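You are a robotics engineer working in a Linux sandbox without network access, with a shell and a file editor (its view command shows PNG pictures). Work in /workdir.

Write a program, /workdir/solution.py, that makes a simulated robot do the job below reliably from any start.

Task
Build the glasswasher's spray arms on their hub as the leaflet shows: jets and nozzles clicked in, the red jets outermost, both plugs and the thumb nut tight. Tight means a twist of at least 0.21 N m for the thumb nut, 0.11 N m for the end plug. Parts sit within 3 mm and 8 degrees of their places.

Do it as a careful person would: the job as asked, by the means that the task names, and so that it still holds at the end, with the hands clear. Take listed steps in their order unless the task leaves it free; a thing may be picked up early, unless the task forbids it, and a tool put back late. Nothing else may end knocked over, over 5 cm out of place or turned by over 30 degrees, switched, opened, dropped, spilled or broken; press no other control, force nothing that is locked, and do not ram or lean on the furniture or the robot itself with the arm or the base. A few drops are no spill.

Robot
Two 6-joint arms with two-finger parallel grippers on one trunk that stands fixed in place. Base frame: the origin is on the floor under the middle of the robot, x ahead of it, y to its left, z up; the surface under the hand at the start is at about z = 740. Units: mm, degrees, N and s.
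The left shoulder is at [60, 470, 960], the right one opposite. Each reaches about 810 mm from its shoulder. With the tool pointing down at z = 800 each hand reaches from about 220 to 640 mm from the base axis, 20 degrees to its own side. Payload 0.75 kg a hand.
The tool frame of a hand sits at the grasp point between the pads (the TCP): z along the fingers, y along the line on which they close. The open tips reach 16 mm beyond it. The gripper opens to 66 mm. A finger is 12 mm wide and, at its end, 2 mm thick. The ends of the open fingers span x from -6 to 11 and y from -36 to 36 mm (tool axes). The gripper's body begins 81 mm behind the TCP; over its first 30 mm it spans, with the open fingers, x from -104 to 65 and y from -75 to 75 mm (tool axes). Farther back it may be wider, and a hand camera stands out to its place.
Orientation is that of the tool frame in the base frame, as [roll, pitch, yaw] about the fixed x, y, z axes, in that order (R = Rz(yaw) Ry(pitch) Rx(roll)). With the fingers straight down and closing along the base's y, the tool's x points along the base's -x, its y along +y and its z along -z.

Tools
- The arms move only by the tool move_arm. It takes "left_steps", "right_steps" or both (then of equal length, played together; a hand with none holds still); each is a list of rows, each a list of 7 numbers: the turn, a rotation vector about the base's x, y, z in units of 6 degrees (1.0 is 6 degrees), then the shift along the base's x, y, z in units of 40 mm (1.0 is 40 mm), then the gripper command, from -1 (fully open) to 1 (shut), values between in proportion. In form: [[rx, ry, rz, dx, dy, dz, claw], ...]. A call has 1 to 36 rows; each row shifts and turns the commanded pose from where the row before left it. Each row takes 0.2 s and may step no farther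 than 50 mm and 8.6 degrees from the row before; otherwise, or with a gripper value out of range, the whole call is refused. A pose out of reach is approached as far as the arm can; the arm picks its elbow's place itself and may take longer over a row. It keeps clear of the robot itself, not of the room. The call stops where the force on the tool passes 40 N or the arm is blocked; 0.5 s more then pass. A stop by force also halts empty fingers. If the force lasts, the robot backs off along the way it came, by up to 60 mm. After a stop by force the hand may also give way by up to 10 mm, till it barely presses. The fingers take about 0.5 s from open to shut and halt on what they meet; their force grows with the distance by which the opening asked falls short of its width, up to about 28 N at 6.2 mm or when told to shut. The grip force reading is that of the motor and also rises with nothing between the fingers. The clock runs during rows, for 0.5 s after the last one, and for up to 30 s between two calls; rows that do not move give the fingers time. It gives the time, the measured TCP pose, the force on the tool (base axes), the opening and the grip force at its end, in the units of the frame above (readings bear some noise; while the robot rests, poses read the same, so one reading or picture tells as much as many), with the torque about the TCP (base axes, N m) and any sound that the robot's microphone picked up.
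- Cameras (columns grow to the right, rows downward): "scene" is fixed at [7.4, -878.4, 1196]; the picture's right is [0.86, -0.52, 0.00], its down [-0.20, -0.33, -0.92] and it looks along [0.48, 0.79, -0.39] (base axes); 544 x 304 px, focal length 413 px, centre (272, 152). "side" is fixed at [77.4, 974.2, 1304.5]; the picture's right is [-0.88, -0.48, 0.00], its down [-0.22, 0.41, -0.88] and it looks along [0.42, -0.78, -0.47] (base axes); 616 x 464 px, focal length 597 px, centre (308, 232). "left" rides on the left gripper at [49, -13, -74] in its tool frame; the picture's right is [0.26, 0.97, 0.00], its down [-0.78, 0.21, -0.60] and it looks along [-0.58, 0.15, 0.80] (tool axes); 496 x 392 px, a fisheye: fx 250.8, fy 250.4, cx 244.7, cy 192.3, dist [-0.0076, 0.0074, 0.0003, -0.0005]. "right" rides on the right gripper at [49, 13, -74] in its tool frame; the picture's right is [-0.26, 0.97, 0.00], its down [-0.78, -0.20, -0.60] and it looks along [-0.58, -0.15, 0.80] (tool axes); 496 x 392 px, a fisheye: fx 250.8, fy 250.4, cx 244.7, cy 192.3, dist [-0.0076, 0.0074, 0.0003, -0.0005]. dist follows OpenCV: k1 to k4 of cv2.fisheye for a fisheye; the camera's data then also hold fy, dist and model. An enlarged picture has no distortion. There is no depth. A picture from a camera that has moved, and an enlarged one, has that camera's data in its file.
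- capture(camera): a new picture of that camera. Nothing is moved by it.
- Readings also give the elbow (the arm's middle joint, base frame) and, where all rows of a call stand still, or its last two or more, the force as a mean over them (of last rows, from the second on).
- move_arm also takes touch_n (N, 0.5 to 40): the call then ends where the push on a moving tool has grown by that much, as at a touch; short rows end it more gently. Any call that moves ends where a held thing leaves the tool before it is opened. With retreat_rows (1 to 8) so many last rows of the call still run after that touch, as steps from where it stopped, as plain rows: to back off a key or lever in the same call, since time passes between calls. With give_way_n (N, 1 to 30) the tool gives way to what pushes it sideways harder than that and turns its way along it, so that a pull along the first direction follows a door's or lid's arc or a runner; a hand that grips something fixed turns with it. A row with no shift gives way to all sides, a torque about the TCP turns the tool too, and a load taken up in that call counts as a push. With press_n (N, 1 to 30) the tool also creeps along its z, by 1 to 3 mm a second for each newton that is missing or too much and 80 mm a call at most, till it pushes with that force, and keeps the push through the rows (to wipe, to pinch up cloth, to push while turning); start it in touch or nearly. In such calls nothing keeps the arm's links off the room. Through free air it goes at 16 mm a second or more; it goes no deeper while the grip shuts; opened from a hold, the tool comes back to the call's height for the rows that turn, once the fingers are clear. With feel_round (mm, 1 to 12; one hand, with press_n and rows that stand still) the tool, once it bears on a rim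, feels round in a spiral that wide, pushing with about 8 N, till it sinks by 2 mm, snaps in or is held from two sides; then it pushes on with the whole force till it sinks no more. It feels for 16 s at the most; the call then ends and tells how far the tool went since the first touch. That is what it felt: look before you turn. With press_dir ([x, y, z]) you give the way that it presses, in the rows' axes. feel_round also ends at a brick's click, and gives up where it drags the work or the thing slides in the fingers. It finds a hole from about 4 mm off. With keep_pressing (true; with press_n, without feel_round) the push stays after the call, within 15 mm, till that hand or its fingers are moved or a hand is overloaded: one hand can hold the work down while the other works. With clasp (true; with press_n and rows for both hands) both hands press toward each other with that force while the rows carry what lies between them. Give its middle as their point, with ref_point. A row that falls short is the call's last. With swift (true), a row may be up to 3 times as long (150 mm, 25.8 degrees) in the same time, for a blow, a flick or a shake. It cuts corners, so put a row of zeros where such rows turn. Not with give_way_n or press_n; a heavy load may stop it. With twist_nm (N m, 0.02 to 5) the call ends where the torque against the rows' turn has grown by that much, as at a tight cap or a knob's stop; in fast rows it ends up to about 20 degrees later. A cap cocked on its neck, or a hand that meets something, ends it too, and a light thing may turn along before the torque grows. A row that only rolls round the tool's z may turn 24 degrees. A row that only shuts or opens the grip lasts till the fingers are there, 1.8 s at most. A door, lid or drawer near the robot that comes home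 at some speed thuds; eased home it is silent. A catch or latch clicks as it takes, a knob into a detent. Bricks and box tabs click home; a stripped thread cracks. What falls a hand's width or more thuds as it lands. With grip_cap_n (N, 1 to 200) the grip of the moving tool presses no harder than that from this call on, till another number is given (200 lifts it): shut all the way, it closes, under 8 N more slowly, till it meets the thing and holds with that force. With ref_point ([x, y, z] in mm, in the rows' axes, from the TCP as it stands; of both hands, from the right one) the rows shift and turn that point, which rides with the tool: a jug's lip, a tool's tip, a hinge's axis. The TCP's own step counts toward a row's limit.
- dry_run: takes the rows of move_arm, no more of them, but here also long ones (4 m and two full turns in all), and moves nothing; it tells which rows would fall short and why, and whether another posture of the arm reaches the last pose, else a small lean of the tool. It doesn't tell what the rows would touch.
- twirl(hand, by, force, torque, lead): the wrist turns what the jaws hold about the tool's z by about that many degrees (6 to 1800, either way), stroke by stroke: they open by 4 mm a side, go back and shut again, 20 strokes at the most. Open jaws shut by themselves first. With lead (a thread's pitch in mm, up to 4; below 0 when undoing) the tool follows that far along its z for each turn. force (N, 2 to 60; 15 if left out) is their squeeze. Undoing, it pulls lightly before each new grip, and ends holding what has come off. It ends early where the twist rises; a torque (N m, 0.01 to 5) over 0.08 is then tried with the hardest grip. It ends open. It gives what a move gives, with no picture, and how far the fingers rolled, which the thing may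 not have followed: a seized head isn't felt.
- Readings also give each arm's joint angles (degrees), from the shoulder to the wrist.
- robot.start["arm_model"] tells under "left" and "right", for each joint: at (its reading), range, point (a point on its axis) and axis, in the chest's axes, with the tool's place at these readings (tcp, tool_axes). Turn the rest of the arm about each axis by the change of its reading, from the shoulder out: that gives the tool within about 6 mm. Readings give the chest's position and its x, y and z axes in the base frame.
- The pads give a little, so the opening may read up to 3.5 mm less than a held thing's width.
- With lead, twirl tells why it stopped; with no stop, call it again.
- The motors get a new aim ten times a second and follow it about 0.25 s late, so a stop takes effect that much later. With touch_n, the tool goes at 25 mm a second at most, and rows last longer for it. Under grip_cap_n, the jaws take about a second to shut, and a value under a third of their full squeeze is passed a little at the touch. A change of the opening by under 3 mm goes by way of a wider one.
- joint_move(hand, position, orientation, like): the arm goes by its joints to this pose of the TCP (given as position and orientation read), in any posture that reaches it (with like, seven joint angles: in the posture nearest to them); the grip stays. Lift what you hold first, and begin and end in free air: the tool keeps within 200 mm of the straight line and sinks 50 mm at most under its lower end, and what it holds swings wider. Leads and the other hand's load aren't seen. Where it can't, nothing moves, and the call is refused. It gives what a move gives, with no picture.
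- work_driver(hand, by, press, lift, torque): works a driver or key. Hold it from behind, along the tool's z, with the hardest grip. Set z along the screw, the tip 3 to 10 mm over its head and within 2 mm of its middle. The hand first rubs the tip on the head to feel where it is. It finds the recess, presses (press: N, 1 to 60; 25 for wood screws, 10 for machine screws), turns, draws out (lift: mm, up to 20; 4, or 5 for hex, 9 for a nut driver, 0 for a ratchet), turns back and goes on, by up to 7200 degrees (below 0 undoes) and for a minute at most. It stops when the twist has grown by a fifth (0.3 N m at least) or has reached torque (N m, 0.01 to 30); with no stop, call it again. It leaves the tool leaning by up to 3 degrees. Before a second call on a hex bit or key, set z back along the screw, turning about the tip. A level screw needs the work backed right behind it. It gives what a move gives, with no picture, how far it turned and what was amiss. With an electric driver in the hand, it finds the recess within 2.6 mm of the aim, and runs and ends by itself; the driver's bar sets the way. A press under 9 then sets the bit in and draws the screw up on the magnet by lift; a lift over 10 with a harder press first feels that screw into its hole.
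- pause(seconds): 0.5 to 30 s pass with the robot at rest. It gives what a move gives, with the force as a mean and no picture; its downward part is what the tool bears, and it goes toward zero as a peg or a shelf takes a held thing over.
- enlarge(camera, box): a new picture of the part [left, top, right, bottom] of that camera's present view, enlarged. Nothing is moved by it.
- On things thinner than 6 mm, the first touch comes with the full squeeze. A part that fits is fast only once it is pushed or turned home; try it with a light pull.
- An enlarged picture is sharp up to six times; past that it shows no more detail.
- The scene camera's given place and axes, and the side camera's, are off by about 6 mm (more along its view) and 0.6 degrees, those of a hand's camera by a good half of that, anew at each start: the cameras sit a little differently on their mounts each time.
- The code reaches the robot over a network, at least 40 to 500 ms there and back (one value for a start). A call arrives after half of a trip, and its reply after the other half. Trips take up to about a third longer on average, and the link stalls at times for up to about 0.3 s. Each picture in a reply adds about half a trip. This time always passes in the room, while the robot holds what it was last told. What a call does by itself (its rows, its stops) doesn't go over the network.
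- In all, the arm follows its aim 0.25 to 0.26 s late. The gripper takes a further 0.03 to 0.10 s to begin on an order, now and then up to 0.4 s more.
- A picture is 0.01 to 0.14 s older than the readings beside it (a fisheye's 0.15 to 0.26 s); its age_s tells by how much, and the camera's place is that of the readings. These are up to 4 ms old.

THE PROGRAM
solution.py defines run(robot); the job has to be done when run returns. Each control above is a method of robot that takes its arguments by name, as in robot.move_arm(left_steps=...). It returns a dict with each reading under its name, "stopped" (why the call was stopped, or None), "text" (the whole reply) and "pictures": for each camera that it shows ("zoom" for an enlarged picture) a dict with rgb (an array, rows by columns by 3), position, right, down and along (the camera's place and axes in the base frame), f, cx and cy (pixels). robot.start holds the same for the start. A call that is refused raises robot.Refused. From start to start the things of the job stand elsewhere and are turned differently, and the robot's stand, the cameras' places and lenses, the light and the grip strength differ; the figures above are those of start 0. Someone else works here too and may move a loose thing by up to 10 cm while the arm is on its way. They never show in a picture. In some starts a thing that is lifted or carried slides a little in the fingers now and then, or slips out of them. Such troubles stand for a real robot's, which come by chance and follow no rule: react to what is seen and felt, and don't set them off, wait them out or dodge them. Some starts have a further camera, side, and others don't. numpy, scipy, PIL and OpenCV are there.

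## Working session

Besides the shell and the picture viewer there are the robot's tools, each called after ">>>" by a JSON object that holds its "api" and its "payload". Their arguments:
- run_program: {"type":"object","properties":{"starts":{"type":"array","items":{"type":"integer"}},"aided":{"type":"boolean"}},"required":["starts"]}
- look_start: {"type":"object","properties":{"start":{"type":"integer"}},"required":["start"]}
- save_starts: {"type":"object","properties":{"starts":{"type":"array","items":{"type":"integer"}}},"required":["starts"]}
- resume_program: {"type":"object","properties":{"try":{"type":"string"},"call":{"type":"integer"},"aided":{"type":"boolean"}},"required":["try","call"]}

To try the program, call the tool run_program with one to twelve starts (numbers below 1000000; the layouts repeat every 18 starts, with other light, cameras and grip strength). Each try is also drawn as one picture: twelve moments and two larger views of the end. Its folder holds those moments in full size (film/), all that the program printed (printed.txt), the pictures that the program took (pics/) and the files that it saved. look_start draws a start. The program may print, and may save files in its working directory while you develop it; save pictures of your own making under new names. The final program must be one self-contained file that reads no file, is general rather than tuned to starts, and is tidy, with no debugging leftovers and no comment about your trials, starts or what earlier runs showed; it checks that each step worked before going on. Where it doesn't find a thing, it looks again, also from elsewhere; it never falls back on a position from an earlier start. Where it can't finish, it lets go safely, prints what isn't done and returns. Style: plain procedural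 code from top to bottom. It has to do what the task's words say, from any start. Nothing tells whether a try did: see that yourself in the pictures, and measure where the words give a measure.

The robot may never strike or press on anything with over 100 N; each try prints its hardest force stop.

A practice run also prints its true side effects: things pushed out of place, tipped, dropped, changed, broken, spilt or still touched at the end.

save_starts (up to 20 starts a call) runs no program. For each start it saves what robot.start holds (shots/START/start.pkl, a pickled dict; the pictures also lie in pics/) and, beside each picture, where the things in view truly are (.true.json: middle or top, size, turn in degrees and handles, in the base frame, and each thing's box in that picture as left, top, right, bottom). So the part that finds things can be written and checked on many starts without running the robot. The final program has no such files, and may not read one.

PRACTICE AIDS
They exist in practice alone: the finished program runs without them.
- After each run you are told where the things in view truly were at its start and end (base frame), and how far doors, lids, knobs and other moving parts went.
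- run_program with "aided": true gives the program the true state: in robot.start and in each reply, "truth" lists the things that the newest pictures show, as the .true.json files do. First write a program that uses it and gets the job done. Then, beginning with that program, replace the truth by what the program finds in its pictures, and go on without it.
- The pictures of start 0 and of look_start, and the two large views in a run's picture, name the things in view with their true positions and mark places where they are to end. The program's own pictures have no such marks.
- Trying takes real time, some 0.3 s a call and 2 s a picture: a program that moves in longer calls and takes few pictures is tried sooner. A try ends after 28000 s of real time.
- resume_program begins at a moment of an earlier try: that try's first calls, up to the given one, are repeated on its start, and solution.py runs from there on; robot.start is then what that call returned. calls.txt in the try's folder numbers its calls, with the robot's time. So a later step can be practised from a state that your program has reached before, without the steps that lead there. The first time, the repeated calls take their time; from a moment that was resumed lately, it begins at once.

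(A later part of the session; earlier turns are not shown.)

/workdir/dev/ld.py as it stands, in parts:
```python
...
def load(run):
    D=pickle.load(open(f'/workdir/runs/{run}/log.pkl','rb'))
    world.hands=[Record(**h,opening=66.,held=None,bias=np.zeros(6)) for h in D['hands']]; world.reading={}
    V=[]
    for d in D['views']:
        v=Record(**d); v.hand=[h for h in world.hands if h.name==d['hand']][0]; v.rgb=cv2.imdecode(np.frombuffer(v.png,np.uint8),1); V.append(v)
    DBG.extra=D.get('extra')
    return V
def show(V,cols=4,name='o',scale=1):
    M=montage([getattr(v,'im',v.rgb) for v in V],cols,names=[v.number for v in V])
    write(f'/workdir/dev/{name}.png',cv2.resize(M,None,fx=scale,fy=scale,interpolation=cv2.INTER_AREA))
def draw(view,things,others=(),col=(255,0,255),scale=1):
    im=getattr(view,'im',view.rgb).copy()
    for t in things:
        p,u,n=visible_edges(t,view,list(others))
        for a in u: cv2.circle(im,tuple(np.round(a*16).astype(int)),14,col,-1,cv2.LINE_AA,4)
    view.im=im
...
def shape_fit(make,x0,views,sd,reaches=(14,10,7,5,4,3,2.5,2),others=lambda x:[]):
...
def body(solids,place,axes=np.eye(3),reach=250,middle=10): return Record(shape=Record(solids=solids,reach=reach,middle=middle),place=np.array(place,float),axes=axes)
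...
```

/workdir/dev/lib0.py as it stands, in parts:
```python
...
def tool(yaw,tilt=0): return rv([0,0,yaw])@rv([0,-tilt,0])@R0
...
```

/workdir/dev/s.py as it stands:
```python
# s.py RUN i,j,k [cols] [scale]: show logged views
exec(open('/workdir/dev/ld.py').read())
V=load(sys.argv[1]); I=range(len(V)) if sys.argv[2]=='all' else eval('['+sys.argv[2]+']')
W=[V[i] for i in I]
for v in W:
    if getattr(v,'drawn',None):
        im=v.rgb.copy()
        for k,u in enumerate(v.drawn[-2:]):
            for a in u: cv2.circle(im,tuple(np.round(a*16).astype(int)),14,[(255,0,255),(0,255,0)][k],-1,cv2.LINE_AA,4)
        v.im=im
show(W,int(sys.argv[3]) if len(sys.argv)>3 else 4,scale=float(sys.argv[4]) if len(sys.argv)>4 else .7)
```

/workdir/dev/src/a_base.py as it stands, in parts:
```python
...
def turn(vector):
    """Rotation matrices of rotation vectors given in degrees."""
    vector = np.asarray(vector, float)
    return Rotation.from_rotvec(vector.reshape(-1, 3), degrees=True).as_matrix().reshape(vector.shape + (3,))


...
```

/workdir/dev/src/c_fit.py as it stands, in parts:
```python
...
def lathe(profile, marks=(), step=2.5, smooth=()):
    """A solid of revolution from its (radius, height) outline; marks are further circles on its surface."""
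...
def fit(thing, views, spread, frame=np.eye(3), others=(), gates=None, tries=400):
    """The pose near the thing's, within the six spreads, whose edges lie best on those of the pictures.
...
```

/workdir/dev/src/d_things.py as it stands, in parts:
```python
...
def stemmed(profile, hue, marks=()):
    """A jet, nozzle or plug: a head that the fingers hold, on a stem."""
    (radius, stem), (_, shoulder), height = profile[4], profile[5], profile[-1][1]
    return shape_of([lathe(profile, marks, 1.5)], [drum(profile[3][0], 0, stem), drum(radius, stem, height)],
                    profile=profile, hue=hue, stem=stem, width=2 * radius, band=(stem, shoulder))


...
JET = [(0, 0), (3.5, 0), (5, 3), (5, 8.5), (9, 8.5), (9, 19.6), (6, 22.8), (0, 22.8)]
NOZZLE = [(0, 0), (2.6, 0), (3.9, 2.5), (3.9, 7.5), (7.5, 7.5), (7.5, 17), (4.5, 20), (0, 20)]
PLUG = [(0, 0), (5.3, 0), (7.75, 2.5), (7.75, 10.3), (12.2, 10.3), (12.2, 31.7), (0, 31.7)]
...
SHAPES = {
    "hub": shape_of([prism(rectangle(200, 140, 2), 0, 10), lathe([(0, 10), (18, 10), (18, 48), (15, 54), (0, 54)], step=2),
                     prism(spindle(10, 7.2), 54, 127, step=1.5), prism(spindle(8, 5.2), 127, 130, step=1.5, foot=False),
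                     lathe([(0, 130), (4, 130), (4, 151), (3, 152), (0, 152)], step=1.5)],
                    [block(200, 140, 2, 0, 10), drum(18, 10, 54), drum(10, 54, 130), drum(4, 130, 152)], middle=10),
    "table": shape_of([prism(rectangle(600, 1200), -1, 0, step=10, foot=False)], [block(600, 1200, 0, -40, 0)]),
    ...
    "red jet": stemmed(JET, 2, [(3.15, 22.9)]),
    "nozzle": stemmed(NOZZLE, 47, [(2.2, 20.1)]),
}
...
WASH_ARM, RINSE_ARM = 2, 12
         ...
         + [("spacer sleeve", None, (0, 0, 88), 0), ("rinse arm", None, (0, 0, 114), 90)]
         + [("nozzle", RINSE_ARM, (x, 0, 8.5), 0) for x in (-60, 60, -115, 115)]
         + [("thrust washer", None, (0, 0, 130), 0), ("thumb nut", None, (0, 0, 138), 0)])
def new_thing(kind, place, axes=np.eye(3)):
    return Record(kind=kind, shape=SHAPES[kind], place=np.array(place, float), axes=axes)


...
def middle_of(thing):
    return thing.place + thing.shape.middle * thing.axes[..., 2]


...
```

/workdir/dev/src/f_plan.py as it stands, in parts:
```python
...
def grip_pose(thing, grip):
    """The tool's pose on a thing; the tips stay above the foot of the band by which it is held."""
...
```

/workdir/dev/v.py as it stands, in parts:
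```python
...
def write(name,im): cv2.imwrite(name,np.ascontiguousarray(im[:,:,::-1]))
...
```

```bash
cd /workdir && awk '$1>=422 && $1<=432.3' runs/022_start1/log.txt | cut -c1-200; awk '$1>=84 && $1<=97.5' runs/022_start1/log.txt | cut -c1-200; echo; grep -v "glide\|capture\|outline\|spots" runs/022_start12/log.txt | cut -c1-170 | awk 'NR<400' | grep -v " screw v\| stroke F" | head -210
```

```text
 422.8   held v 53 [-0.4  0.7 -0.5] [ 0.2 -0.  -0.1] sup 0.56
 422.8   carrier v 54 [537.6   1.8 809.6] d [1.3 0.9 0. ] [-0.4 -0.6 -0.2] sup 0.73 269
 424.4       glide [-1.5 -2.2  2.4] F [ 2.3 -2.2 -0.3] 
 425.4       glide [-2.1  0.2 -5.2] F [ 5.6 -3.7 -1. ] 
 426.4       glide [-0.   0.1 -0.3] F [-0.6 -0.1 -1.6] 
 427.6       glide [ 1.9 -0.6  3.1] F [-0.1 -0.9  5. ] [-0.  0.  0.]
 427.6     at 1.3 0 [-0.6 -2.3  4.3] 
 428.4       glide [ 2.5 -0.5  1.6] F [ 1.6 -1.1  8.4] [ 0.1 -0.  -2. ]
 428.4     at 2 2 [-0.6 -2.9  3.5] 
 432.2       glide [-1.   0.2 -3.6] F [ 5.3 -2.5 -0.8] 
 432.2   seated? 4 v 56 [ 6.9  4.4 -0.6] tilt 6.77 sup 0.21
 432.2   inspect end plug v 57 [542.3 166.3 822.7] d [-5.   3.4 -3. ] tilt 5.76 sup 0.21 0.63
 432.2 SURVEY
  84.5   inspect hub v 9 [547.5  -0.8 744.3] d [1.1 0.4 1.7] tilt 0.34 sup 0.63 
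  86.6       glide [-0.2  0.6  0.4] F [-3.5 -3.5  1.6] 
  87.8       glide [-0.1  0.1 -0.1] F [-3.  -3.7  1.1] 
  89.2   grip 35.6 33.0
  91.0        move_arm stopped in row 6 (right hand): the arm was blocked; the commanded pose is now the measured one {'stopped in row 6 (right hand)': 'the arm was blocked; the commanded pose is now 
  91.8       glide [ 20.5 -15.4   0.2] F [ 1.3  1.3 -0.2] [-10.7   7.4  -0. ]
  96.2       glide [ 1.2 -1.6 -1.5] F [ 3.9  4.4 -2.5] 
  97.4   inspect hub v 10 [544.4   0.4 744.4] d [-0.2  0.5  0.1] tilt 0.41 sup 0.62 
  97.4 site (np.float64(3.174856729617571), array([430. ,  80. , 744.4])) [1.9]
  97.4 LEG None hub [544.4   0.4 744.4] right [45.  0. 24.  0.] slide to [430.   80.  744.4] cost 2.04

   1.8 CHECKPOINT survey call 2
   1.8 site (np.float64(5.106486887673642), array([390. , 110. , 741.1])) [1.8]
   1.8 LEG None red jet [336.  18. 740.] left [ 15.   0. 300.   0.]  to [300. -30. 740.] cost 0.36
  11.8   inspect red jet v 0 [338.5  16.4 740.8] d [ 2.5 -1.6  0.8] tilt 0.3 sup 0.84 0.87
  16.4   grip 16.6 28.5
  19.9   held v 1 [ 0.   0.5 -0.1] [-0.1  1.   0. ] sup 0.74
  26.9   inspect red jet v 2 [300.7 -31.5 739.9] d [0.1 0.1 0. ] tilt 0.1 sup 0.84 0.86
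  26.9 LEG None red jet [352.  70. 740.] left [  0.   0. 312.   0.]  to [310. 260. 740.] cost 0.58
  30.4   inspect red jet v 3 [353.6  69.9 740.2] d [ 1.6 -0.1  0.2] tilt 0.06 sup 0.89 0.86
  36.1   grip 16.6 29.2
  40.5   held v 4 [ 0.1  0.7 -0.5] [-0.  -0.1 -0. ] sup 0.91
  47.7   inspect red jet v 5 [310.5 260.3 740.4] d [ 0.2 -0.2 -0.1] tilt 0.07 sup 0.89 0.86
  47.7 LEG None blue jet [396.  40. 740.] left [  7.5   0.  312.    0. ]  to [520. 300. 740.] cost 0.69
  51.5   inspect blue jet v 6 [397.9  40.7 740.5] d [1.9 0.7 0.5] tilt 0.08 sup 0.93 0.87
  56.1   grip 16.6 28.6
  61.2   held v 7 [-0.5  0.9 -0.5] [-0.  0.  0.] sup 0.79
  68.2   inspect blue jet v 8 [520.3 300.  740.3] d [ 0.3  0.2 -0.2] tilt 0.02 sup 0.95 0.85
  68.2 LEG None hub [500.  145.  741.1] left [45.  0. 24.  0.] slide to [390.  110.  741.1] cost 2.04
  72.4   inspect hub v 9 [501.  145.6 741.6] d [1.  0.6 0.5] tilt 0.13 sup 0.62 
  77.6   grip 35.8 29.5
  82.4        move_arm stopped in row 4 (left hand): the held thing left the tool; the commanded pose is now the measured one {'stopped in row 4 (left hand)': 'the held t
  89.5   inspect hub v 10 [381.8  51.2 747.5] d [  0.6 -29.6   5.9] tilt 0.53 sup 0.27 
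  89.5 SURVEY
 153.4 site (np.float64(3.965808594064116), array([420. , 110. , 740.7])) [1.6]
 153.4 LEG None spacer sleeve [462. 288. 740.] left [  0.   0. 336.   0.]  to [340. 310. 740.] cost 0.36
 171.4   inspect spacer sleeve v 33 [463.4 288.3 740. ] d [1.4 0.3 0. ] tilt 0.44 sup 0.88 0.8
 177.0   grip 28.4 29.0
 181.0   held v 34 [ 0.4  1.1 -0.4] [-0.2 -0.2 -0. ] sup 0.72
 188.9   inspect spacer sleeve v 35 [341.7 308.8 739.8] d [ 0.6 -0.6 -0.4] tilt 0.33 sup 0.87 0.76
 188.9 LEG None hub [450.4 131.9 740.7] left [45.  0. 24.  0.] slide to [420.  110.  740.7] cost 2.03
 194.4   inspect hub v 36 [451.6 133.  741.5] d [1.2 1.1 0.8] tilt 0.2 sup 0.62 
 199.5   grip 35.4 29.1
 202.2        move_arm stopped in row 3 (left hand): the arm was blocked; the commanded pose is now the measured one {'stopped in row 3 (left hand)': 'the arm was blocked
 209.4   inspect hub v 37 [445.7 128.6 741.2] d [ 1.5  0.8 -0.4] tilt 0.35 sup 0.65 
 209.4 site (np.float64(3.9205081274909075), array([445.7, 128.6, 741.2])) [0.]
 209.4 LEG None blue jet [520. 300. 740.] left [  7.5   0.  336.    0. ]  to [560. 290. 740.] cost 0.29
 215.0   inspect blue jet v 38 [520.5 299.7 740.4] d [ 0.5 -0.3  0.4] tilt 0.07 sup 0.96 0.86
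 221.2   grip 16.7 29.0
 224.7   held v 39 [ 1.6  0.8 -1.6] [ 0.4  2.4 -0.1] sup 0.59
 231.7   inspect blue jet v 40 [559.9 288.4 740.1] d [ 1.5 -1.6 -1.2] tilt 0.11 sup 0.96 0.85
 231.7 LEG None nozzle [600. 148. 740.] left [ 22.5   0.  324.    0. ]  to [340. -10. 740.] cost 0.65
 234.9   inspect nozzle v 41 [601.2 147.5 739.9] d [ 1.2 -0.5 -0.1] tilt 3.12 sup 0.49 0.83
 240.4   grip 12.7 29.2
 245.8   held v 42 [-0.9  0.5 -0.9] [ 2.7  0.3 -1.1] sup 0.55
 253.1   inspect nozzle v 43 [341.9 -12.6 737.6] d [ 1.9 -3.5 -3.2] tilt 4.16 sup 0.5 0.85
 253.1 CHECKPOINT site call 154
 253.1 LEG 0 scrap screen [ 555.8 -225.7  742.8] right [37.5  3.5 72.   0. ]  to [445.6 128.6 753.2] cost 3.05
 264.0   inspect scrap screen v 44 [ 555.2 -225.5  741.8] d [-0.6  0.3 -1. ] tilt 1.17 sup 0.53 
 268.8   grip 45.2 29.2
 274.6   held v 45 [-0.6  0.3  0.3] [ 0.5  0.8 -0.4] sup 0.48
 274.6   carrier v 46 [444.2 129.2 739.8] d [-1.4  0.6 -1.4] [-0.1 -0.3 -0.1] sup 0.32 414
 283.7     at 33 0 [-1.9  0.  32.3] 
 285.4     at 0 0 [-0.6  0.7  0.6] 
 289.7   seated? 0 v 48 [-0.6  0.4  1. ] tilt 0.5 sup 0.65
 289.7 CHECKPOINT 0 call 176
 289.7 LEG 1 bearing ring [680.  541.9 747.8] left [22.5  3.5 60.   0. ]  to [443.8 129.1 793.8] cost 1.79
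 299.8   inspect bearing ring v 49 [680.  543.2 747.8] d [-0.   1.3 -0. ] tilt 1.5 sup 0.72 0.8
 305.2   grip 37.8 28.8
 306.7 route tight [11.4 27.7 35.3 40.  40.  40.  40.  40.  40.  40.  40.  40.  40.  40.  40.  40.  40.  40.  40.  40.  40.  40.  40.  40.  40.  40.  40.  40.  40.  40.  
 311.6   held v 50 [0.5 0.6 0.6] [ 0.1 -0.2 -0. ] sup 0.62
 311.6   carrier v 51 [445.1 128.  741.3] d [ 0.8 -1.2  1.5] [-0.1  0.6 -0.4] sup 0.67 628
 319.3     at 67 0 [-0.1 -0.2 67.2] 
 321.4     at 0 0 [-0.6 -0.1  1.5] 
 322.4     at -1 2 [-0.3  0.4 -0.8] 
 326.5   seated? 1 v 53 [-0.6 -0.5 -0.5] tilt 1.64 sup 0.67
 326.5 CHECKPOINT 1 call 200
 326.5 LEG 2 wash arm [504.8 394.  747.8] left [  7.5   0.  180.    0. ]  to [445.1 127.9 807.3] cost 0.34
 330.2   inspect wash arm v 54 [506.3 394.4 747.8] d [1.5 0.4 0. ] tilt 0.23 sup 0.88 
 335.7   grip 45.7 29.1
 341.7   held v 55 [-1.4  0.3  0.2] [-0.  -0.4 -0.2] sup 0.79
 341.7   carrier v 56 [444.8 124.5 742.5] d [-0.2 -3.5  1.2] [-0.1 -0.   0. ] sup 0.57 166
 347.7     at 55 0 [-2.9  0.6 59.6] 
 349.6     at 0 0 [-4.7 -0.2  4.2] 
 350.7     at -1 2 [-4.5 -0.   1. ] 
 355.2   seated? 2 v 58 [ 0.9 -0.1 -2.1] tilt 0.32 sup 0.72
 355.2 CHECKPOINT 2 call 221
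 355.2 LEG 3 end plug [ 576. -352.  740.] right [ 7.5  0.  12.   0. ]  to [422.3 -34.9 817.8] cost 0.19
 364.3   inspect end plug v 59 [ 579.7 -332.8  751.5] d [ 3.7 19.2 11.5] tilt 94.77 sup 0.7 0.73
 364.3 LEG 3 end plug [ 440. -366.  740.] right [ 7.5  0.  12.   0. ]  to [422.3 -34.9 817.8] cost 0.21
 368.2   inspect end plug v 60 [ 439.9 -365.1  737.5] d [-0.1  0.9 -2.5] tilt 1.06 sup 0.7 0.87
 373.9   grip 23.4 29.4
 379.1   held v 61 [ 0.3  0.6 -0.8] [ 0.1  2.5 -0. ] sup 0.58
 379.1   carrier v 62 [445.3 127.6 806.3] d [ 0.2  2.1 -0. ] [ 0.  -0.1 -0.4] sup 0.63 101
 383.8     at 1.3 0 [-0.1  0.5  3.4] 
 384.7     at 2 2 [-0.9  0.4  0.9] 
 388.8   seated? 3 v 64 [ 0.3 -0.7  4.1] tilt 0.76 sup 0.65
 388.8   strokes 1.9 right [  0.   0. 130.   0.   0.   0. -20.   0.]
 432.0   carrier v 68 [444.6 127.8 806.2] d [-0.7  0.3 -0.1] [ 0.3 -0.  -1. ] sup 0.73 144
 432.0   seated? 3 v 70 [-0.8 -0.9  4.3] tilt 0.4 sup 0.66
 432.0   strokes 1.89 right [  0.   0. 130.   0.   0.   0. -20.   0.]
 514.4   stroke True False 0.27 -150.14 23.6
 525.9     twist 0.23
 527.4     twist 0.26
 532.8   carrier v 77 [444.2 128.4 806.4] d [-0.4  0.6  0.2] [ 0.1 -0.1  1.5] sup 0.78 201
 532.8   seated? 3 v 79 [-0.9 -0.5  2.4] tilt 1.44 sup 0.72
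 532.8 CHECKPOINT 3 call 311
 532.8 LEG None end plug [ 579.7 -332.8  751.5] right [52.5  0.   0.   0. ]  to [310.  10. 740.] cost 8.58
 542.1   inspect end plug v 80 [ 580.5 -334.3  751.4] d [ 0.8 -1.4 -0. ] tilt 91.75 sup 0.65 0.82
 549.3   grip 23.4 28.5
 558.4   held v 81 [-0.3  0.9 -0.8] [-0.4 -1.   0.5] sup 0.62
 566.9   inspect end plug v 82 [317.   17.5 739.5] d [-0.3  1.8 -3. ] tilt 0.56 sup 0.7 0.75
 566.9 LEG 4 end plug [317.   17.5 739.5] left [  7.5   0.  300.    0. ]  to [466.4 288.8 819.7] cost 0.17
 579.0   inspect end plug v 83 [319.1  19.8 740.1] d [2.1 2.3 0.6] tilt 1.68 sup 0.71 0.8
 583.6   grip 23.5 28.7
 588.8   held v 84 [0.1 1.1 0.6] [ 0.6  2.6 -0.1] sup 0.57
 588.8   carrier v 85 [445.8 128.1 807. ] d [ 1.6 -0.4  0.5] [-0.5 -0.2  0.1] sup 0.75 327
 594.4     at 1.3 0 [ 0.5 -0.3  2.7] 
 595.4     at 2 2 [0.6 0.2 1.3] 
 599.7   seated? 4 v 87 [-0.3 -0.2  5. ] tilt 1.08 sup 0.69
 599.7   strokes 1.8 left [   0.    0.   50.    0.    0.    0. -100.    0.]
 722.8        move_arm stopped in row 7 (left hand): the torque grew by the amount asked; the commanded pose is now the measured one {'stopped in row 7 (left hand)': 'the
 723.8   stroke True False 0.04 -35.99 23.4
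 732.4     twist 0.32
 738.0   carrier v 97 [444.8 127.9 806.7] d [-1.  -0.1 -0.3] [-0.4 -0.2  0.9] sup 0.72 228
 738.0   seated? 4 v 99 [ 0.2 -0.2  1.4] tilt 1.46 sup 0.56
 738.0 CHECKPOINT 4 call 414
 738.0 LEG 5 red jet [300. -32. 740.] left [ 15.    3.5 300.    0. ]  to [431.1  16.8 820.7] cost 0.48
 744.1   inspect red jet v 100 [300.8 -31.2 740.3] d [0.8 0.8 0.3] tilt 0.02 sup 0.89 0.86
 748.8   grip 16.3 29.2
 753.1   held v 101 [-1.4  1.1 -0.5] [-0.4 -0.1  0.1] sup 0.75
 753.1   carrier v 102 [445.6 127.9 806.5] d [ 0.8 -0.  -0.2] [ 0.1  0.1 -0.2] sup 0.7 293
 760.4     at 0 0 [0.1 0.4 0.5] 
 761.3        move_arm  {'heard': 'snap'}
 761.3     at 0 3 [-0.5  2.  -3.2] snap
 765.6   seated? 5 v 104 [-0.3  2.5 -0.4] tilt 0.81 sup 0.91
 765.6 CHECKPOINT 5 call 435
 765.6 LEG 6 red jet [308. 260. 740.] left [  0.    3.5 324.    0. ]  to [459.3 239.1 819.7] cost 0.49
 769.5   inspect red jet v 105 [310.4 260.4 740.6] d [2.4 0.4 0.6] tilt 0.01 sup 0.91 0.85
 774.2   grip 16.6 29.5
 778.5   held v 106 [-0.2  1.  -0.8] [-0.4 -0.5 -0. ] sup 0.93
 778.5   carrier v 107 [445.9 127.8 807. ] d [ 0.3 -0.1  0.6] [ 0.3 -0.1 -1.4] sup 0.72 345
 782.9     at 0 0 [0.6 0.3 0.7] 
 784.0     at 0 3 [ 0.8  1.4 -2.6] 
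 784.9     at 0 7 [ 0.8  1.4 -2.7] 
 786.0        move_arm  {'heard': 'snap'}
 786.0     at 0 11 [ 1.   2.8 -4.5] snap
 790.3   seated? 6 v 109 [-0.2  2.3 -0.6] tilt 0.99 sup 0.92
 790.3 CHECKPOINT 6 call 455
 790.3 LEG 7 blue jet [290.  46. 740.] left [  7.5   3.5 300.    0. ]  to [438.6  80.3 820.4] cost 0.49
 794.1   inspect blue jet v 110 [291.9  46.2 740.7] d [1.9 0.2 0.7] tilt 0.06 sup 0.95 0.86
 800.4   grip 16.6 29.6
 804.8   held v 111 [-0.5  0.6 -0.8] [-0.1 -0.2  0. ] sup 0.77
 804.8   carrier v 112 [445.4 127.1 807. ] d [-0.6 -0.7  0. ] [-0.1  0.7  1.4] sup 0.72 228
 808.2     at 0 0 [ 0.  -1.   1.4] 
 809.2        move_arm  {'heard': 'snap'}
 809.2     at 0 3 [ 0.1 -0.6  0.6] snap
 813.5   seated? 7 v 114 [ 0.  -0.1 -0. ] tilt 0.42 sup 0.91
 813.5 CHECKPOINT 7 call 474
 813.5 LEG 8 blue jet [559.9 288.4 740.1] left [  0.    3.5 348.    0. ]  to [451.2 174.7 820.5] cost 0.56
 818.4   inspect blue jet v 115 [559.7 288.6 740.4] d [-0.2  0.2  0.3] tilt 0.14 sup 0.92 0.86
 823.0   grip 16.6 29.2
 828.0   held v 116 [-0.5  0.7  0.1] [ 0.1 -0.4  0. ] sup 0.91
 828.0   carrier v 117 [445.5 127.4 806.8] d [ 0.1  0.3 -0.2] [-0.4  0.2 -0.3] sup 0.75 212
 832.4     at 0 0 [ 0.3 -1.1  2. ] 
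 833.3        move_arm  {'heard': 'snap'}
 833.3     at 0 3 [ 0.3 -0.8  0.2] snap
 837.6   seated? 8 v 119 [ 0.3 -0.2  0.6] tilt 0.39 sup 0.88
 837.6 CHECKPOINT 8 call 492
 837.6 LEG 9 blue jet [ 314. -180.  744.] right [22.5  3.5  0.   0. ]  to [435.2  48.1 820.9] cost 1.06
 846.4   inspect blue jet v 120 [ 314.4 -178.7  743.8] d [ 0.4  1.3 -0.2] tilt 0.57 sup 0.78 0.87
 854.4   grip 16.6 28.9
 859.8   held v 121 [0.3 0.7 0.4] [ 0.5  0.4 -0.2] sup 0.66
 859.8   carrier v 122 [443.7 128.8 805.5] d [-1.8  1.5 -1.3] [ 0.6 -0.5  0. ] sup 0.64 221
 867.6     at 0 0 [ 1.3 -1.2  5.7] 
 868.7     at 0 3 [ 1.2 -0.7  3.3] 
 869.6     at 0 3 [ 1.5 -0.7  3.2] 
 870.5     at 0 7 [ 0.9 -0.1  3.1] 
 871.4     at 0 11 [-0.2  0.8  2.4] 
 872.3     at 0 16 [-0.7  5.9 -9.9] 
 876.8   seated? 9 v 124 [ 3.4  4.1 -1.2] tilt 0.2 sup 0.89
 876.8 CHECKPOINT 9 call 521
 876.8 LEG None blue jet [542. -20. 740.] right [22.5  0.  48.   0. ]  to [310.  30. 740.] cost 4.78
 880.4   inspect blue jet v 125 [542.7 -18.4 739.3] d [ 0.7  1.6 -0.7] tilt 0.31 sup 0.85 0.85
 888.1   grip 16.6 29.5
 893.5   held v 126 [ 0.3  0.6 -0.4] [-0.3 -0.   0.1] sup 0.72
 901.6   inspect blue jet v 127 [309.2  29.5 739.7] d [-0.   0.4 -0.2] tilt 0.37 sup 0.83 0.85
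 901.6 LEG 10 blue jet [309.2  29.5 739.7] left [  7.5   3.5 276.    0. ]  to [455.3 203.9 822. ] cost 0.48
 912.3   inspect blue jet v 128 [311.1  28.3 740.5] d [ 1.9 -1.2  0.8] tilt 0.09 sup 0.94 0.86
 917.8   grip 16.6 29.2
 922.6   held v 129 [-0.1  1.1 -0.7] [-0.3  0.3  0. ] sup 0.85
 922.6   carrier v 130 [445.8 126.5 807.4] d [ 0.9  1.9 -1.1] [-0.9 -0.3 -2.3] sup 0.68 215
 927.2     at 0 0 [1.1 0.1 2.2] 
 928.0        move_arm  {'heard': 'snap'}
 928.0     at 0 3 [ 1.2  1.  -1.4] snap
 932.9   seated? 10 v 132 [0.3 1.9 0.9] tilt 0.8 sup 0.91
 932.9 CHECKPOINT 10 call 559
 932.9 LEG 11 spacer sleeve [341.7 308.8 739.8] left [  0.   0. 180.   0.]  to [444.9 124.6 830.5] cost 0.18
 936.0   inspect spacer sleeve v 133 [341.6 308.9 739.9] d [-0.1  0.1  0.1] tilt 0.48 sup 0.87 0.76
 957.0   grip 28.4 28.8
 964.3   held v 134 [-1.4  1.  -0.6] [-0.  -1.4 -0. ] sup 0.7
 964.3   carrier v 135 [445.  127.8 741.3] d [ 0.2  3.3 -1.2] [ 0.1  0.2 -0. ] sup 0.75 336
 970.1     at 33 0 [ 0.4 -0.8 33.1] 
 971.6     at 0 0 [ 0.  -0.9  0.5] 
 975.9   seated? 11 v 137 [-0.3 -0.7 -0.6] tilt 0.4 sup 0.85
 975.9 CHECKPOINT 11 call 580
 975.9 LEG 12 rinse arm [513.5 468.5 747.4] left [  7.5   3.5 180.    0. ]  to [445.4 127.8 855.3] cost 0.74
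 980.3   inspect rinse arm v 138 [515.  469.4 746.9] d [ 1.5  0.9 -0.5] tilt 0.26 sup 0.9 
 985.8   grip 35.2 29.0
 987.3 route tight [14.4 27.9 33.6 39.5 40.  40.  40.  40.  40.  40.  38.  39.4 40.  40.  40.  40.  40.  40.  40.  40.  40.  38.7 22.7  7. ]
 991.2   held v 139 [-0.2  0.8 -1.1] [0.2 0.5 0.1] sup 0.71
 991.2   carrier v 140 [444.7 128.3 741. ] d [-0.3  0.4 -0.3] [-0. -0. -0.] sup 0.65 147
 998.4     at 7 0 [-1.5  1.2 13.2] 
 999.5     at 7 3 [ 0.1 -0.3  3.1] 
1000.4     at 0 0 [-0.4  0.4  0.5] 
1004.7   seated? 12 v 142 [ 0.2 -0.3 -0.6] tilt 0.21 sup 0.64
1004.7 CHECKPOINT 12 call 602
1004.7 LEG 13 nozzle [341.9 -12.6 737.6] left [ 15.    3.5 312.    0. ]  to [504.4 120.5 863. ] cost 0.48
1008.7   inspect nozzle v 143 [342.2 -12.  735.7] d [ 0.3  0.6 -1.9] tilt 3.15 sup 0.47 0.86
1016.7   grip 12.6 29.3
1021.5   held v 144 [ 0.7  0.8 -3.3] [ 2.3 -0.1 -0.6] sup 0.5
```

```bash
cd /workdir && awk '$1>=1004' runs/022_start12/log.txt | grep -v "glide\|capture\|outline\|spots" | cut -c1-170 | head -40; python3 dev/s.py 022_start12 41,42,43,143,144,145,10,124 4 0.6
```

```text
1004.7   seated? 12 v 142 [ 0.2 -0.3 -0.6] tilt 0.21 sup 0.64
1004.7 CHECKPOINT 12 call 602
1004.7 LEG 13 nozzle [341.9 -12.6 737.6] left [ 15.    3.5 312.    0. ]  to [504.4 120.5 863. ] cost 0.48
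1008.7   inspect nozzle v 143 [342.2 -12.  735.7] d [ 0.3  0.6 -1.9] tilt 3.15 sup 0.47 0.86
1016.7   grip 12.6 29.3
1021.5   held v 144 [ 0.7  0.8 -3.3] [ 2.3 -0.1 -0.6] sup 0.5
1021.5   carrier v 145 [444.9 128.  854.9] d [-0.  -0.5  0.4] [0.3 0.3 0.1] sup 0.69 231
1029.0     at 0 0 [-1.5 -0.1  2.6] 
1029.9     at 0 3 [-1.5  0.1  1.6] 
1030.8     at 0 7 [-1.4 -0.   0.5] 
1031.8     at 0 11 [-1.1 -0.7 -3.8] 
1032.7        move_arm  {'heard': 'snap'}
1032.7     at 0 16 [-1.2 -0.8 -5. ] snap
1037.0   seated? 13 v 147 [-2.5  1.1 -4.1] tilt 0.62 sup 0.47
1037.0 CHECKPOINT 13 call 628
1037.0 LEG 14 nozzle [ 514. -128.  744.] right [37.5  3.5 72.   0. ]  to [385.4 135.8 863.8] cost 2.0
1046.3   inspect nozzle v 148 [ 511.5 -133.4  747.1] d [-2.5 -5.4  3.1] tilt 67.05 sup 0.49 0.86
1046.3 LEG 14 nozzle [626. -56. 740.] right [37.5  3.5 36.   0. ]  to [385.4 135.8 863.8] cost 2.67
1051.3   inspect nozzle v 149 [630.5 -62.5 747. ] d [ 4.5 -6.5  7. ] tilt 89.04 sup 0.54 0.8
1051.3 LEG 14 nozzle [618. 112. 740.] left [ 45.    3.5 288.    0. ]  to [385.4 135.8 863.8] cost 3.95
1063.6   inspect nozzle v 150 [621.5 106.1 739.4] d [ 3.5 -5.9 -0.6] tilt 6.09 sup 0.45 0.88
1063.6 LEG 14 nozzle [621.5 106.1 739.4] left [ 52.5   3.5 336.    0. ]  to [385.4 135.8 863.8] cost 6.03
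1067.8   inspect nozzle v 151 [621.3 106.1 739.6] d [-0.2 -0.1  0.2] tilt 5.93 sup 0.48 0.87
1067.8 LEG 14 nozzle [621.3 106.1 739.6] left [ 52.5   3.5 288.    0. ]  to [385.4 135.8 863.8] cost 5.56
1072.2   inspect nozzle v 152 [620.6 109.4 740.4] d [-0.7  3.4  0.8] tilt 7.46 sup 0.43 0.87
1072.2 LEG 14 nozzle [620.6 109.4 740.4] left [ 52.5   3.5 336.    0. ]  to [385.4 135.8 863.8] cost 5.59
1076.4   inspect nozzle v 153 [621.4 106.1 739.2] d [ 0.9 -3.3 -1.2] tilt 5.88 sup 0.47 0.87
1076.4 LEG 14 nozzle [621.4 106.1 739.2] left [ 52.5   3.5 288.    0. ]  to [385.4 135.8 863.8] cost 5.56
1080.6   inspect nozzle v 154 [624.  102.1 737.7] d [ 2.6 -4.1 -1.5] tilt 2.97 sup 0.52 0.86
1087.6   grip 12.5 28.5
1088.9 route tight [13.3 18.5 10.3 11.6 19.  10.9  7.1  8.2 18.2 34.1 40.  40.  40.  40.  40.  40.  40.  40.  40.  40.  40.  40.  40.  40.  40.  40.  40.  40.  40.  40.  
1096.6   held v 155 [  4.5   0.9 -10.7] [ 0.8  1.6 -1. ] sup 0.43
1096.6   carrier v 156 [445.2 129.2 854.3] d [ 0.4  1.2 -0.6] [ 0.4 -0.7 -0.1] sup 0.59 475
1102.2     at 0 0 [-1.   1.7  5.5] 
1103.3     at 0 3 [-1.4  1.8  5. ] 
1103.3 RETRY 14
1104.8   held v 158 [-0.4 -0.5 -1.4] [ 0.5 -2.3 -0.7] sup 0.44
1104.8   carrier v 159 [445.6 129.  854.5] d [ 0.4 -0.2  0.1] [ 0.4 -0.1 -0.1] sup 0.54 446
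1110.2     at 0 0 [-1.2 -0.7  6.6] 
1111.3     at 0 3 [-2.1 -0.7  6.2] 
```

View /workdir/dev/o.png

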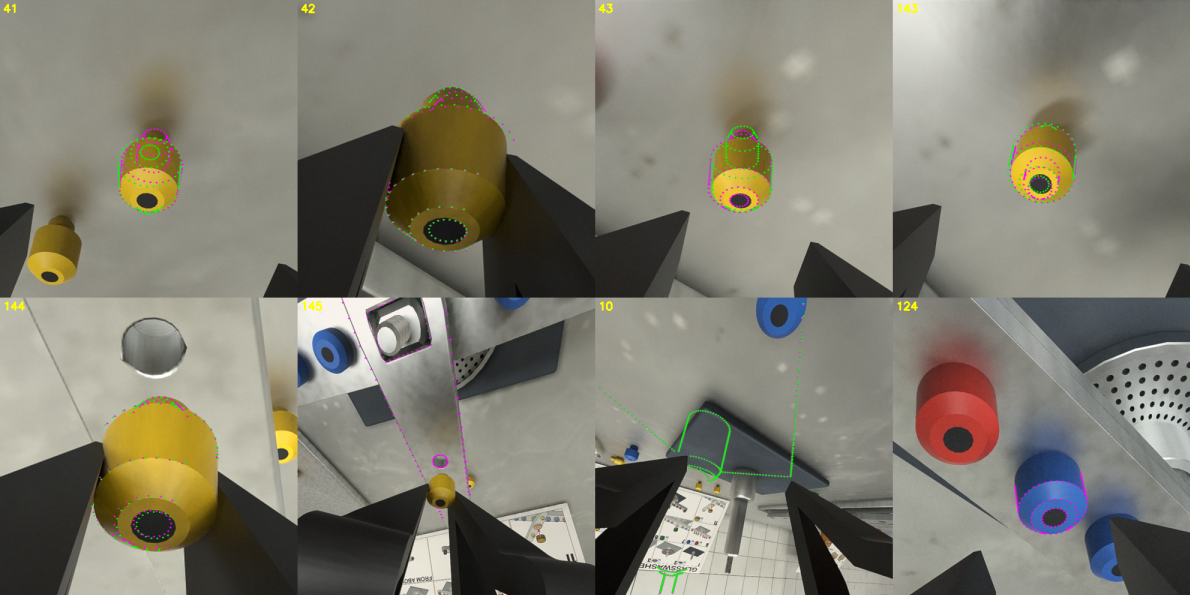

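```bash
cd /workdir && ls dev/*.py | tr '\n' ' ' && cat dev/ld.py && python3 - <<'E'
import json,glob
seen={}
for f in glob.glob('shots/*/pics/*.true.json')+glob.glob('start0/pics/*.true.json'):
    d=json.load(open(f))
    L=d if isinstance(d,list) else d.get('things',d)
    for t in L:
        seen.setdefault(t['name'],set()).add(tuple(t.get('size',[])))
for k,v in seen.items(): print(k,list(v)[:6])
E
```

```text
dev/ba.py dev/ba2.py dev/ba3.py dev/cov.py dev/e1.py dev/e2.py dev/e3.py dev/e4.py dev/e5.py dev/e6.py dev/err0.py dev/fr.py dev/kin.py dev/ld.py dev/lib0.py dev/mnt.py dev/mont.py dev/s.py dev/t_all.py dev/t_cal.py dev/t_cal2.py dev/t_cal3.py dev/t_dim.py dev/t_dim2.py dev/t_draw.py dev/t_fin.py dev/t_find.py dev/t_k.py dev/t_m.py dev/t_o.py dev/t_plan.py dev/t_x.py dev/v.py dev/x1.py dev/x2.py dev/x3.py dev/x4.py dev/x5.py dev/x6.py dev/x7.py dev/y1.py # offline loader: exec sources, load a run
import sys,glob,os
sys.path.insert(0,'/workdir/dev'); from v import montage,write
for _f in sorted(glob.glob('/workdir/dev/src/[a-z]_*.py')): exec(compile(open(_f).read(),_f,'exec'))
exec(open('/workdir/dev/src/dbg.py').read())
def log(*a): print(*[round(float(x),2) if isinstance(x,(float,np.floating)) else x for x in a])
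def load(run):
    D=pickle.load(open(f'/workdir/runs/{run}/log.pkl','rb'))
    world.hands=[Record(**h,opening=66.,held=None,bias=np.zeros(6)) for h in D['hands']]; world.reading={}
    V=[]
    for d in D['views']:
        v=Record(**d); v.hand=[h for h in world.hands if h.name==d['hand']][0]; v.rgb=cv2.imdecode(np.frombuffer(v.png,np.uint8),1); V.append(v)
    DBG.extra=D.get('extra')
    return V
def show(V,cols=4,name='o',scale=1):
    M=montage([getattr(v,'im',v.rgb) for v in V],cols,names=[v.number for v in V])
    write(f'/workdir/dev/{name}.png',cv2.resize(M,None,fx=scale,fy=scale,interpolation=cv2.INTER_AREA))
def draw(view,things,others=(),col=(255,0,255),scale=1):
    im=getattr(view,'im',view.rgb).copy()
    for t in things:
        p,u,n=visible_edges(t,view,list(others))
        for a in u: cv2.circle(im,tuple(np.round(a*16).astype(int)),14,col,-1,cv2.LINE_AA,4)
    view.im=im
def old(run,cal):
    "pictures of the early experiments as views"
    load(cal); set_calibration(np.load(f'/workdir/runs/{cal}/cal.npy'),[]); V=[]
    for i,e in enumerate(pickle.load(open(f'/workdir/runs/{run}/log.pkl','rb'))['log']):
        p=e['pic']; h=min(world.hands,key=lambda h:norm(p['position']-e['read'][h.name+'_position']))
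        axes=camera_axes(p)@h.given_mount[1].T
        v=Record(hand=h,rgb=p['rgb'],lens=lens_of(p),opening=e['read'][h.name+'_opening'],joints=joints_of(h,p['position']-axes@h.given_mount[0],axes),number=i,name=e['name'],truth=e['truth'],pic=p,read=e['read'])
        locate_view(v); V.append(v)
    return V
def survey_of(s):
    V=load(f'sv{s}'); set_calibration(np.load(f'/workdir/runs/sv{s}/cal.npy'),V); return V
def shape_fit(make,x0,views,sd,reaches=(14,10,7,5,4,3,2.5,2),others=lambda x:[]):
    "make(x)->list of things; GN on all parameters with nearest-sample correspondences"
    from scipy.spatial import cKDTree
    x=np.array(x0,float); sd=np.array(sd,float)
    for v in views: prepare(v)
    for reach in reaches:
        T=make(x); TT=[make(x+0.05*e) for e in np.eye(len(x))]; A=[];G=[];S=[]
        for v in views:
            for k,t in enumerate(T):
                p,u,n=visible_edges(t,v,[o for o in T if o is not t])
                if len(p)<5: continue
                g,s=nearest_edges(v,u,n,reach,usable(v)); J=[]
                for T2 in TT:
                    t2=T2[k]; e=np.vstack([outline_seen_from(so,(v.place-t2.place)@t2.axes) for so in t2.shape.solids]); P=t2.place+e[:,:3]@t2.axes.T
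                    d,i=cKDTree(P).query(p); tang=e[i,3:]@t2.axes.T; q=P[i]+tang*((p-P[i])*tang).sum(1)[:,None]
                    J.append(((project(v,q)-u)*n).sum(1)/0.05*(d<.3))
                A.append(np.array(J).T);G.append(g);S.append(s)
        A=np.vstack(A);G=np.concatenate(G);S=np.concatenate(S); st=np.zeros(len(x))
        for _ in range(6):
            w=S/(1+((G-A@st)/(0.4*reach))**2)**2; N=A.T@(w[:,None]*A)+np.diag(sd**-2.); st=np.linalg.solve(N,A.T@(w*G)-(x-x0)/sd**2)
        x=x+st
    return x,np.sqrt(np.diag(np.linalg.inv(N)))
def body(solids,place,axes=np.eye(3),reach=250,middle=10): return Record(shape=Record(solids=solids,reach=reach,middle=middle),place=np.array(place,float),axes=axes)
def truths(V):
    T=[]
    for v in V:
        for t in v.truth or []:
            if not any(t['name']==u['name'] and norm(np.subtract(t['centre'],u['centre']))<12 for u in T): T.append(t)
    return T
spray arm hub [(200.0, 140.0, 152.0)]
scrap screen [(117.0, 117.0, 26.0)]
bearing ring [(40.0, 40.0, 12.0)]
wash arm [(360.0, 46.0, 22.0)]
spacer sleeve [(30.0, 30.0, 26.0)]
rinse arm [(36.0, 280.0, 16.0)]
thrust washer [(30.0, 30.0, 8.0)]
thumb nut [(32.0, 32.0, 20.0)]
wash jet [(18.0, 18.0, 23.0)]
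drive jet [(18.0, 18.0, 23.0)]
end plug [(25.0, 25.0, 32.0)]
```

```bash
cd /workdir && cat dev/t_dim2.py | head -40; grep -h "rinse nozzle" runs/022_start12/*.txt | head; python3 dev/s.py 022_start12 144,147,148,149,150,154,155,158 4 0.6
```

```text
exec(open('dev/ld.py').read())
np.set_printoptions(precision=2)
def clear_of_fingers(view,m):
    M=np.zeros(view.rgb.shape[:2],np.uint8); M[3:-3,3:-3]=255; return M
V=old('007_start0','sv0')
def flats(r,w):
    c=circle(r,count=64); c[:,1]=np.clip(c[:,1],-w,w); return c
def mk(x):
    ph,br,bh,bc,sr,sw,sh,ch,c2,tr,tc=x[4:]
    return [body([prism(rectangle(200,140,2),0,ph),lathe([(0,ph),(br,ph),(br,bh-bc),(br-c2,bh),(0,bh)],[],2),prism(flats(sr,sw),bh,sh-ch,step=1.5),prism(flats(sr-ch*.7,sw-ch*.7),sh-ch,sh,step=1.5,foot=False),
      lathe([(0,sh),(tr,sh),(tr,152-tc),(tr-tc,152),(0,152)],[],1.5)],x[:3],about(2,x[3]))]
x0=np.array([500,115.5,738.5,77,8,18,54,3,10,7,130,3,3,4,1.2])
vs=[V[i] for i in (45,47,49,51)]
for v in vs:
    f=fit(mk(x0)[0],[v],[2,2,2,0,0,1]); print(f.place,bearing(f.axes[:,0]),f.support)
x,sd=shape_fit(mk,x0,vs,[2,2,2,1]+[2]*11,reaches=(10,8,7,5,4,3,2.5,2)); print(x,sd)
for v in vs: draw(v,mk(x))
show(vs,4)
# composites
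out=[]
for s in (0,7,9,16):
    S=survey_of(s); G=grid(np.arange(900,100,-1.),np.arange(800,-900,-1.),[748]); st=[]
    for h in world.hands:
        m=cv2.erode((np.percentile([v.rgb[...,1] for v in S if v.hand is h],85,axis=0)>75).astype(np.uint8),np.ones((9,9)))
        for v in S:
            if v.hand is not h: continue
            u=project(v,G); w=sample(m,u)*(norm(G-v.place)/300)**-6; st.append((sample(v.rgb,u),w))
    im=(sum(a*w[:,None] for a,w in st)/(sum(w for a,w in st)[:,None]+1e-9)).astype(np.uint8).reshape(800,1700,3)
    for x_ in range(0,800,100): cv2.line(im,(0,x_),(15,x_),(255,255,0))
    for y in range(0,1700,100): cv2.line(im,(y,0),(y,15),(255,255,0))
    out.append(cv2.resize(im,None,fx=.5,fy=.5,interpolation=cv2.INTER_AREA))
write('dev/o1.png',montage(out,2))
```

View /workdir/dev/o.png

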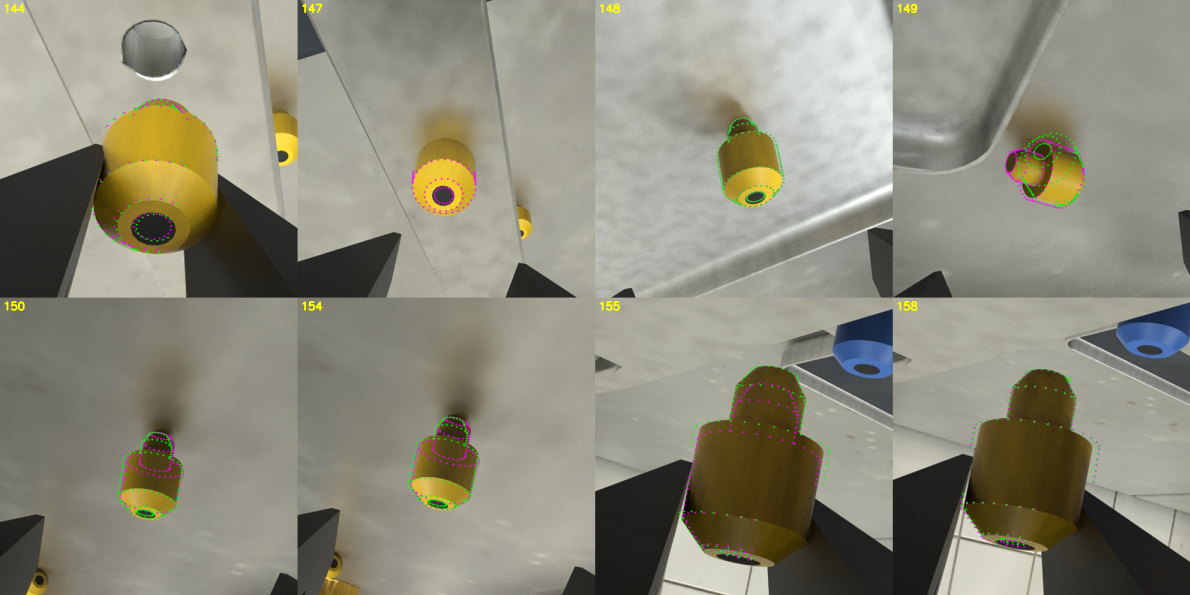

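```bash
cd /workdir && cat > dev/t_noz.py <<'E'
exec(open('dev/ld.py').read())
np.set_printoptions(precision=2)
V=load('022_start12')
def prof(x):
    r0,rs,zc,zs,R,zh,rt,H,rh=x
    return lathe([(0,0),(r0,0),(rs,zc),(rs,zs),(R,zs),(R,zh),(rt,H),(0,H)],[(rh,H+.1)],1.0)
x0=[2.3,3.9,3,8.5,7,18.5,4,21.8,2.3]
def mk(x): return [body([prof(x[5:])],x[:3],turn([x[3],x[4],0]),reach=30)]
vs=[V[i] for i in (150,151,152,153,154)]
x,sd=shape_fit(mk,np.r_[622,106,740,0,0,x0],vs,[3,3,2,1,1]+[1]*9,reaches=(14,10,8,7,5,4,3,2.5,2,2)); print(x,sd)
for v in vs: draw(v,mk(x))
out=vs[:3]
for i in (155,158,42):
    v=V[i]; 
    SHAPES['nozzle']=stemmed([(0,0),(x[5],0),(x[6],x[7]),(x[6],x[8]),(x[9],x[8]),(x[9],x[10]),(x[11],x[12]),(0,x[12])],47,[(x[13],x[12]+.1)])
    best=None
    for lean in (7.5,22.5,52.5,65):
        t=new_thing('nozzle',[0,0,0]); p,a=grip_pose(t,[lean,3.5,0,0]); A=v.tool[1]@a.T
        t=new_thing('nozzle',v.tool[0]-A@p,A)
        f=fit(t,[v],[4,.8,4,1,10,1],v.tool[1],tries=1200)
        if best is None or f.support>best.support: best=f
    print(i,best.support,v.tool[1].T@(middle_of(best)-v.tool[0]))
    A=v.tool[1]
    def mk2(y): return [body([prof(y[5:])],best.place+A@y[:3],turn(A@[y[3],y[4],0])@best.axes,reach=30)]
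    y,sd=shape_fit(mk2,np.r_[0,0,0,0,0,x[5:]],[v],[1,.3,1,1,3]+[.5]*4+[.02]+[.5]*4,reaches=(8,7,5,4,3,2.5,2,2)); print(y,sd)
    draw(v,mk2(y)); out.append(v)
show(out,3,scale=.8)
E
python3 dev/t_noz.py
```

```text
[621.68 106.96 739.77  -0.77  -0.26   3.37   4.05   2.85   7.51   7.05  17.79   2.39  21.08   2.44] [0.09 0.22 0.15 0.24 0.12 0.06 0.03 0.08 0.08 0.02 0.09 0.03 0.09 0.04]
155 0.6170110938115905 [12.32  0.96  8.9 ]
[ 0.54 -0.11 -0.38  0.27  0.    2.67  4.04  2.92  7.93  7.06 18.07  2.47 21.34  2.44] [0.11 0.05 0.29 0.18 0.32 0.05 0.02 0.07 0.06 0.02 0.09 0.06 0.08 0.07]
158 0.6422217275804144 [12.31  0.96  8.96]
[ 0.51 -0.11 -0.33  0.25 -0.44  2.62  4.03  2.46  7.96  7.06 18.12  2.48 21.31  2.45] [0.11 0.06 0.3  0.19 0.34 0.05 0.02 0.06 0.06 0.02 0.09 0.08 0.09 0.06]
42 0.5932142950719478 [ 4.74  0.97 15.65]
[-0.18 -0.05  0.14  0.32  0.32  3.45  4.41  2.79  7.26  7.06 17.7   2.47 20.82  2.44] [0.22 0.07 0.45 0.15 0.33 0.1  0.09 0.18 0.16 0.02 0.18 0.03 0.19 0.03]
```

View /workdir/dev/o.png

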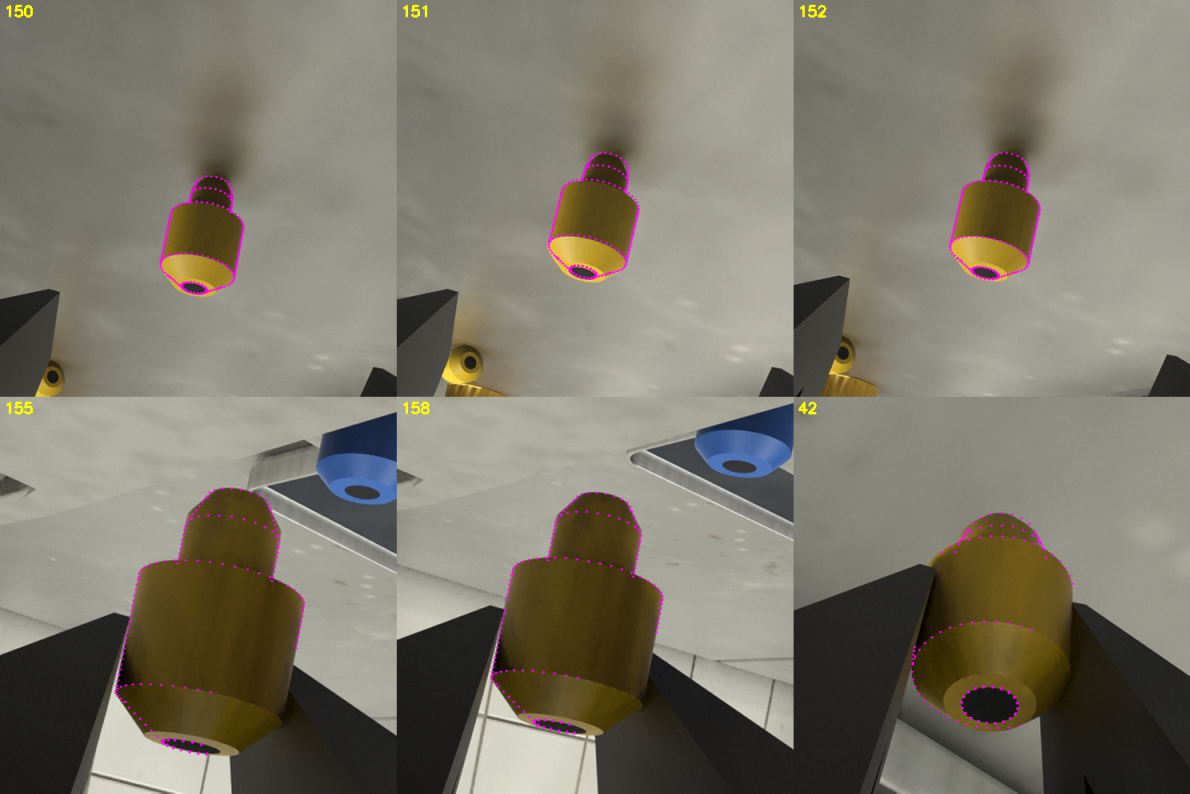

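```bash
cd /workdir && python3 - <<'E'
import re
s=open('dev/src/d_things.py').read()
s=s.replace("NOZZLE = [(0, 0), (2.6, 0), (3.9, 2.5), (3.9, 7.5), (7.5, 7.5), (7.5, 17), (4.5, 20), (0, 20)]","NOZZLE = [(0, 0), (2.6, 0), (4, 2.8), (4, 7.9), (7, 7.9), (7, 18), (4, 21.1), (0, 21.1)]")
s=s.replace("stemmed(NOZZLE, 47, [(2.2, 20.1)])","stemmed(NOZZLE, 47, [(2.45, 21.2)])")
s=s.replace('("nozzle", RINSE_ARM, (x, 0, 8.5), 0)','("nozzle", RINSE_ARM, (x, 0, 8.1), 0)')
open('dev/src/d_things.py','w').write(s)
E
python3 dev/s.py 022_start1 52,53,54,55,56,57,34,37 4 0.6; ls runs/022_start1 runs/022_start1/film | head -40; sed -n 1,12p runs/022_start1/calls.txt | cut -c1-200
```

```text
runs/022_start1:
calls.txt
cp_0.pkl
cp_1.pkl
cp_2.pkl
cp_3.pkl
cp_site.pkl
cp_survey.pkl
film
film.png
log.pkl
log.txt
pics
printed.txt
solution.py

runs/022_start1/film:
00_0s.png
01_42s.png
02_75s.png
03_103s.png
04_144s.png
05_200s.png
06_282s.png
07_395s.png
08_549s.png
09_652s.png
10_772s.png
11_894s.png
1 0.8 s joint_move
2 1.6 s joint_move
3 8.2 s move_arm
4 11.6 s move_arm
5 11.7 s enlarge
6 13.2 s move_arm
7 14.4 s move_arm
8 15.2 s move_arm
9 16.6 s move_arm
10 18.0 s move_arm
11 20.2 s move_arm
12 20.2 s enlarge
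```

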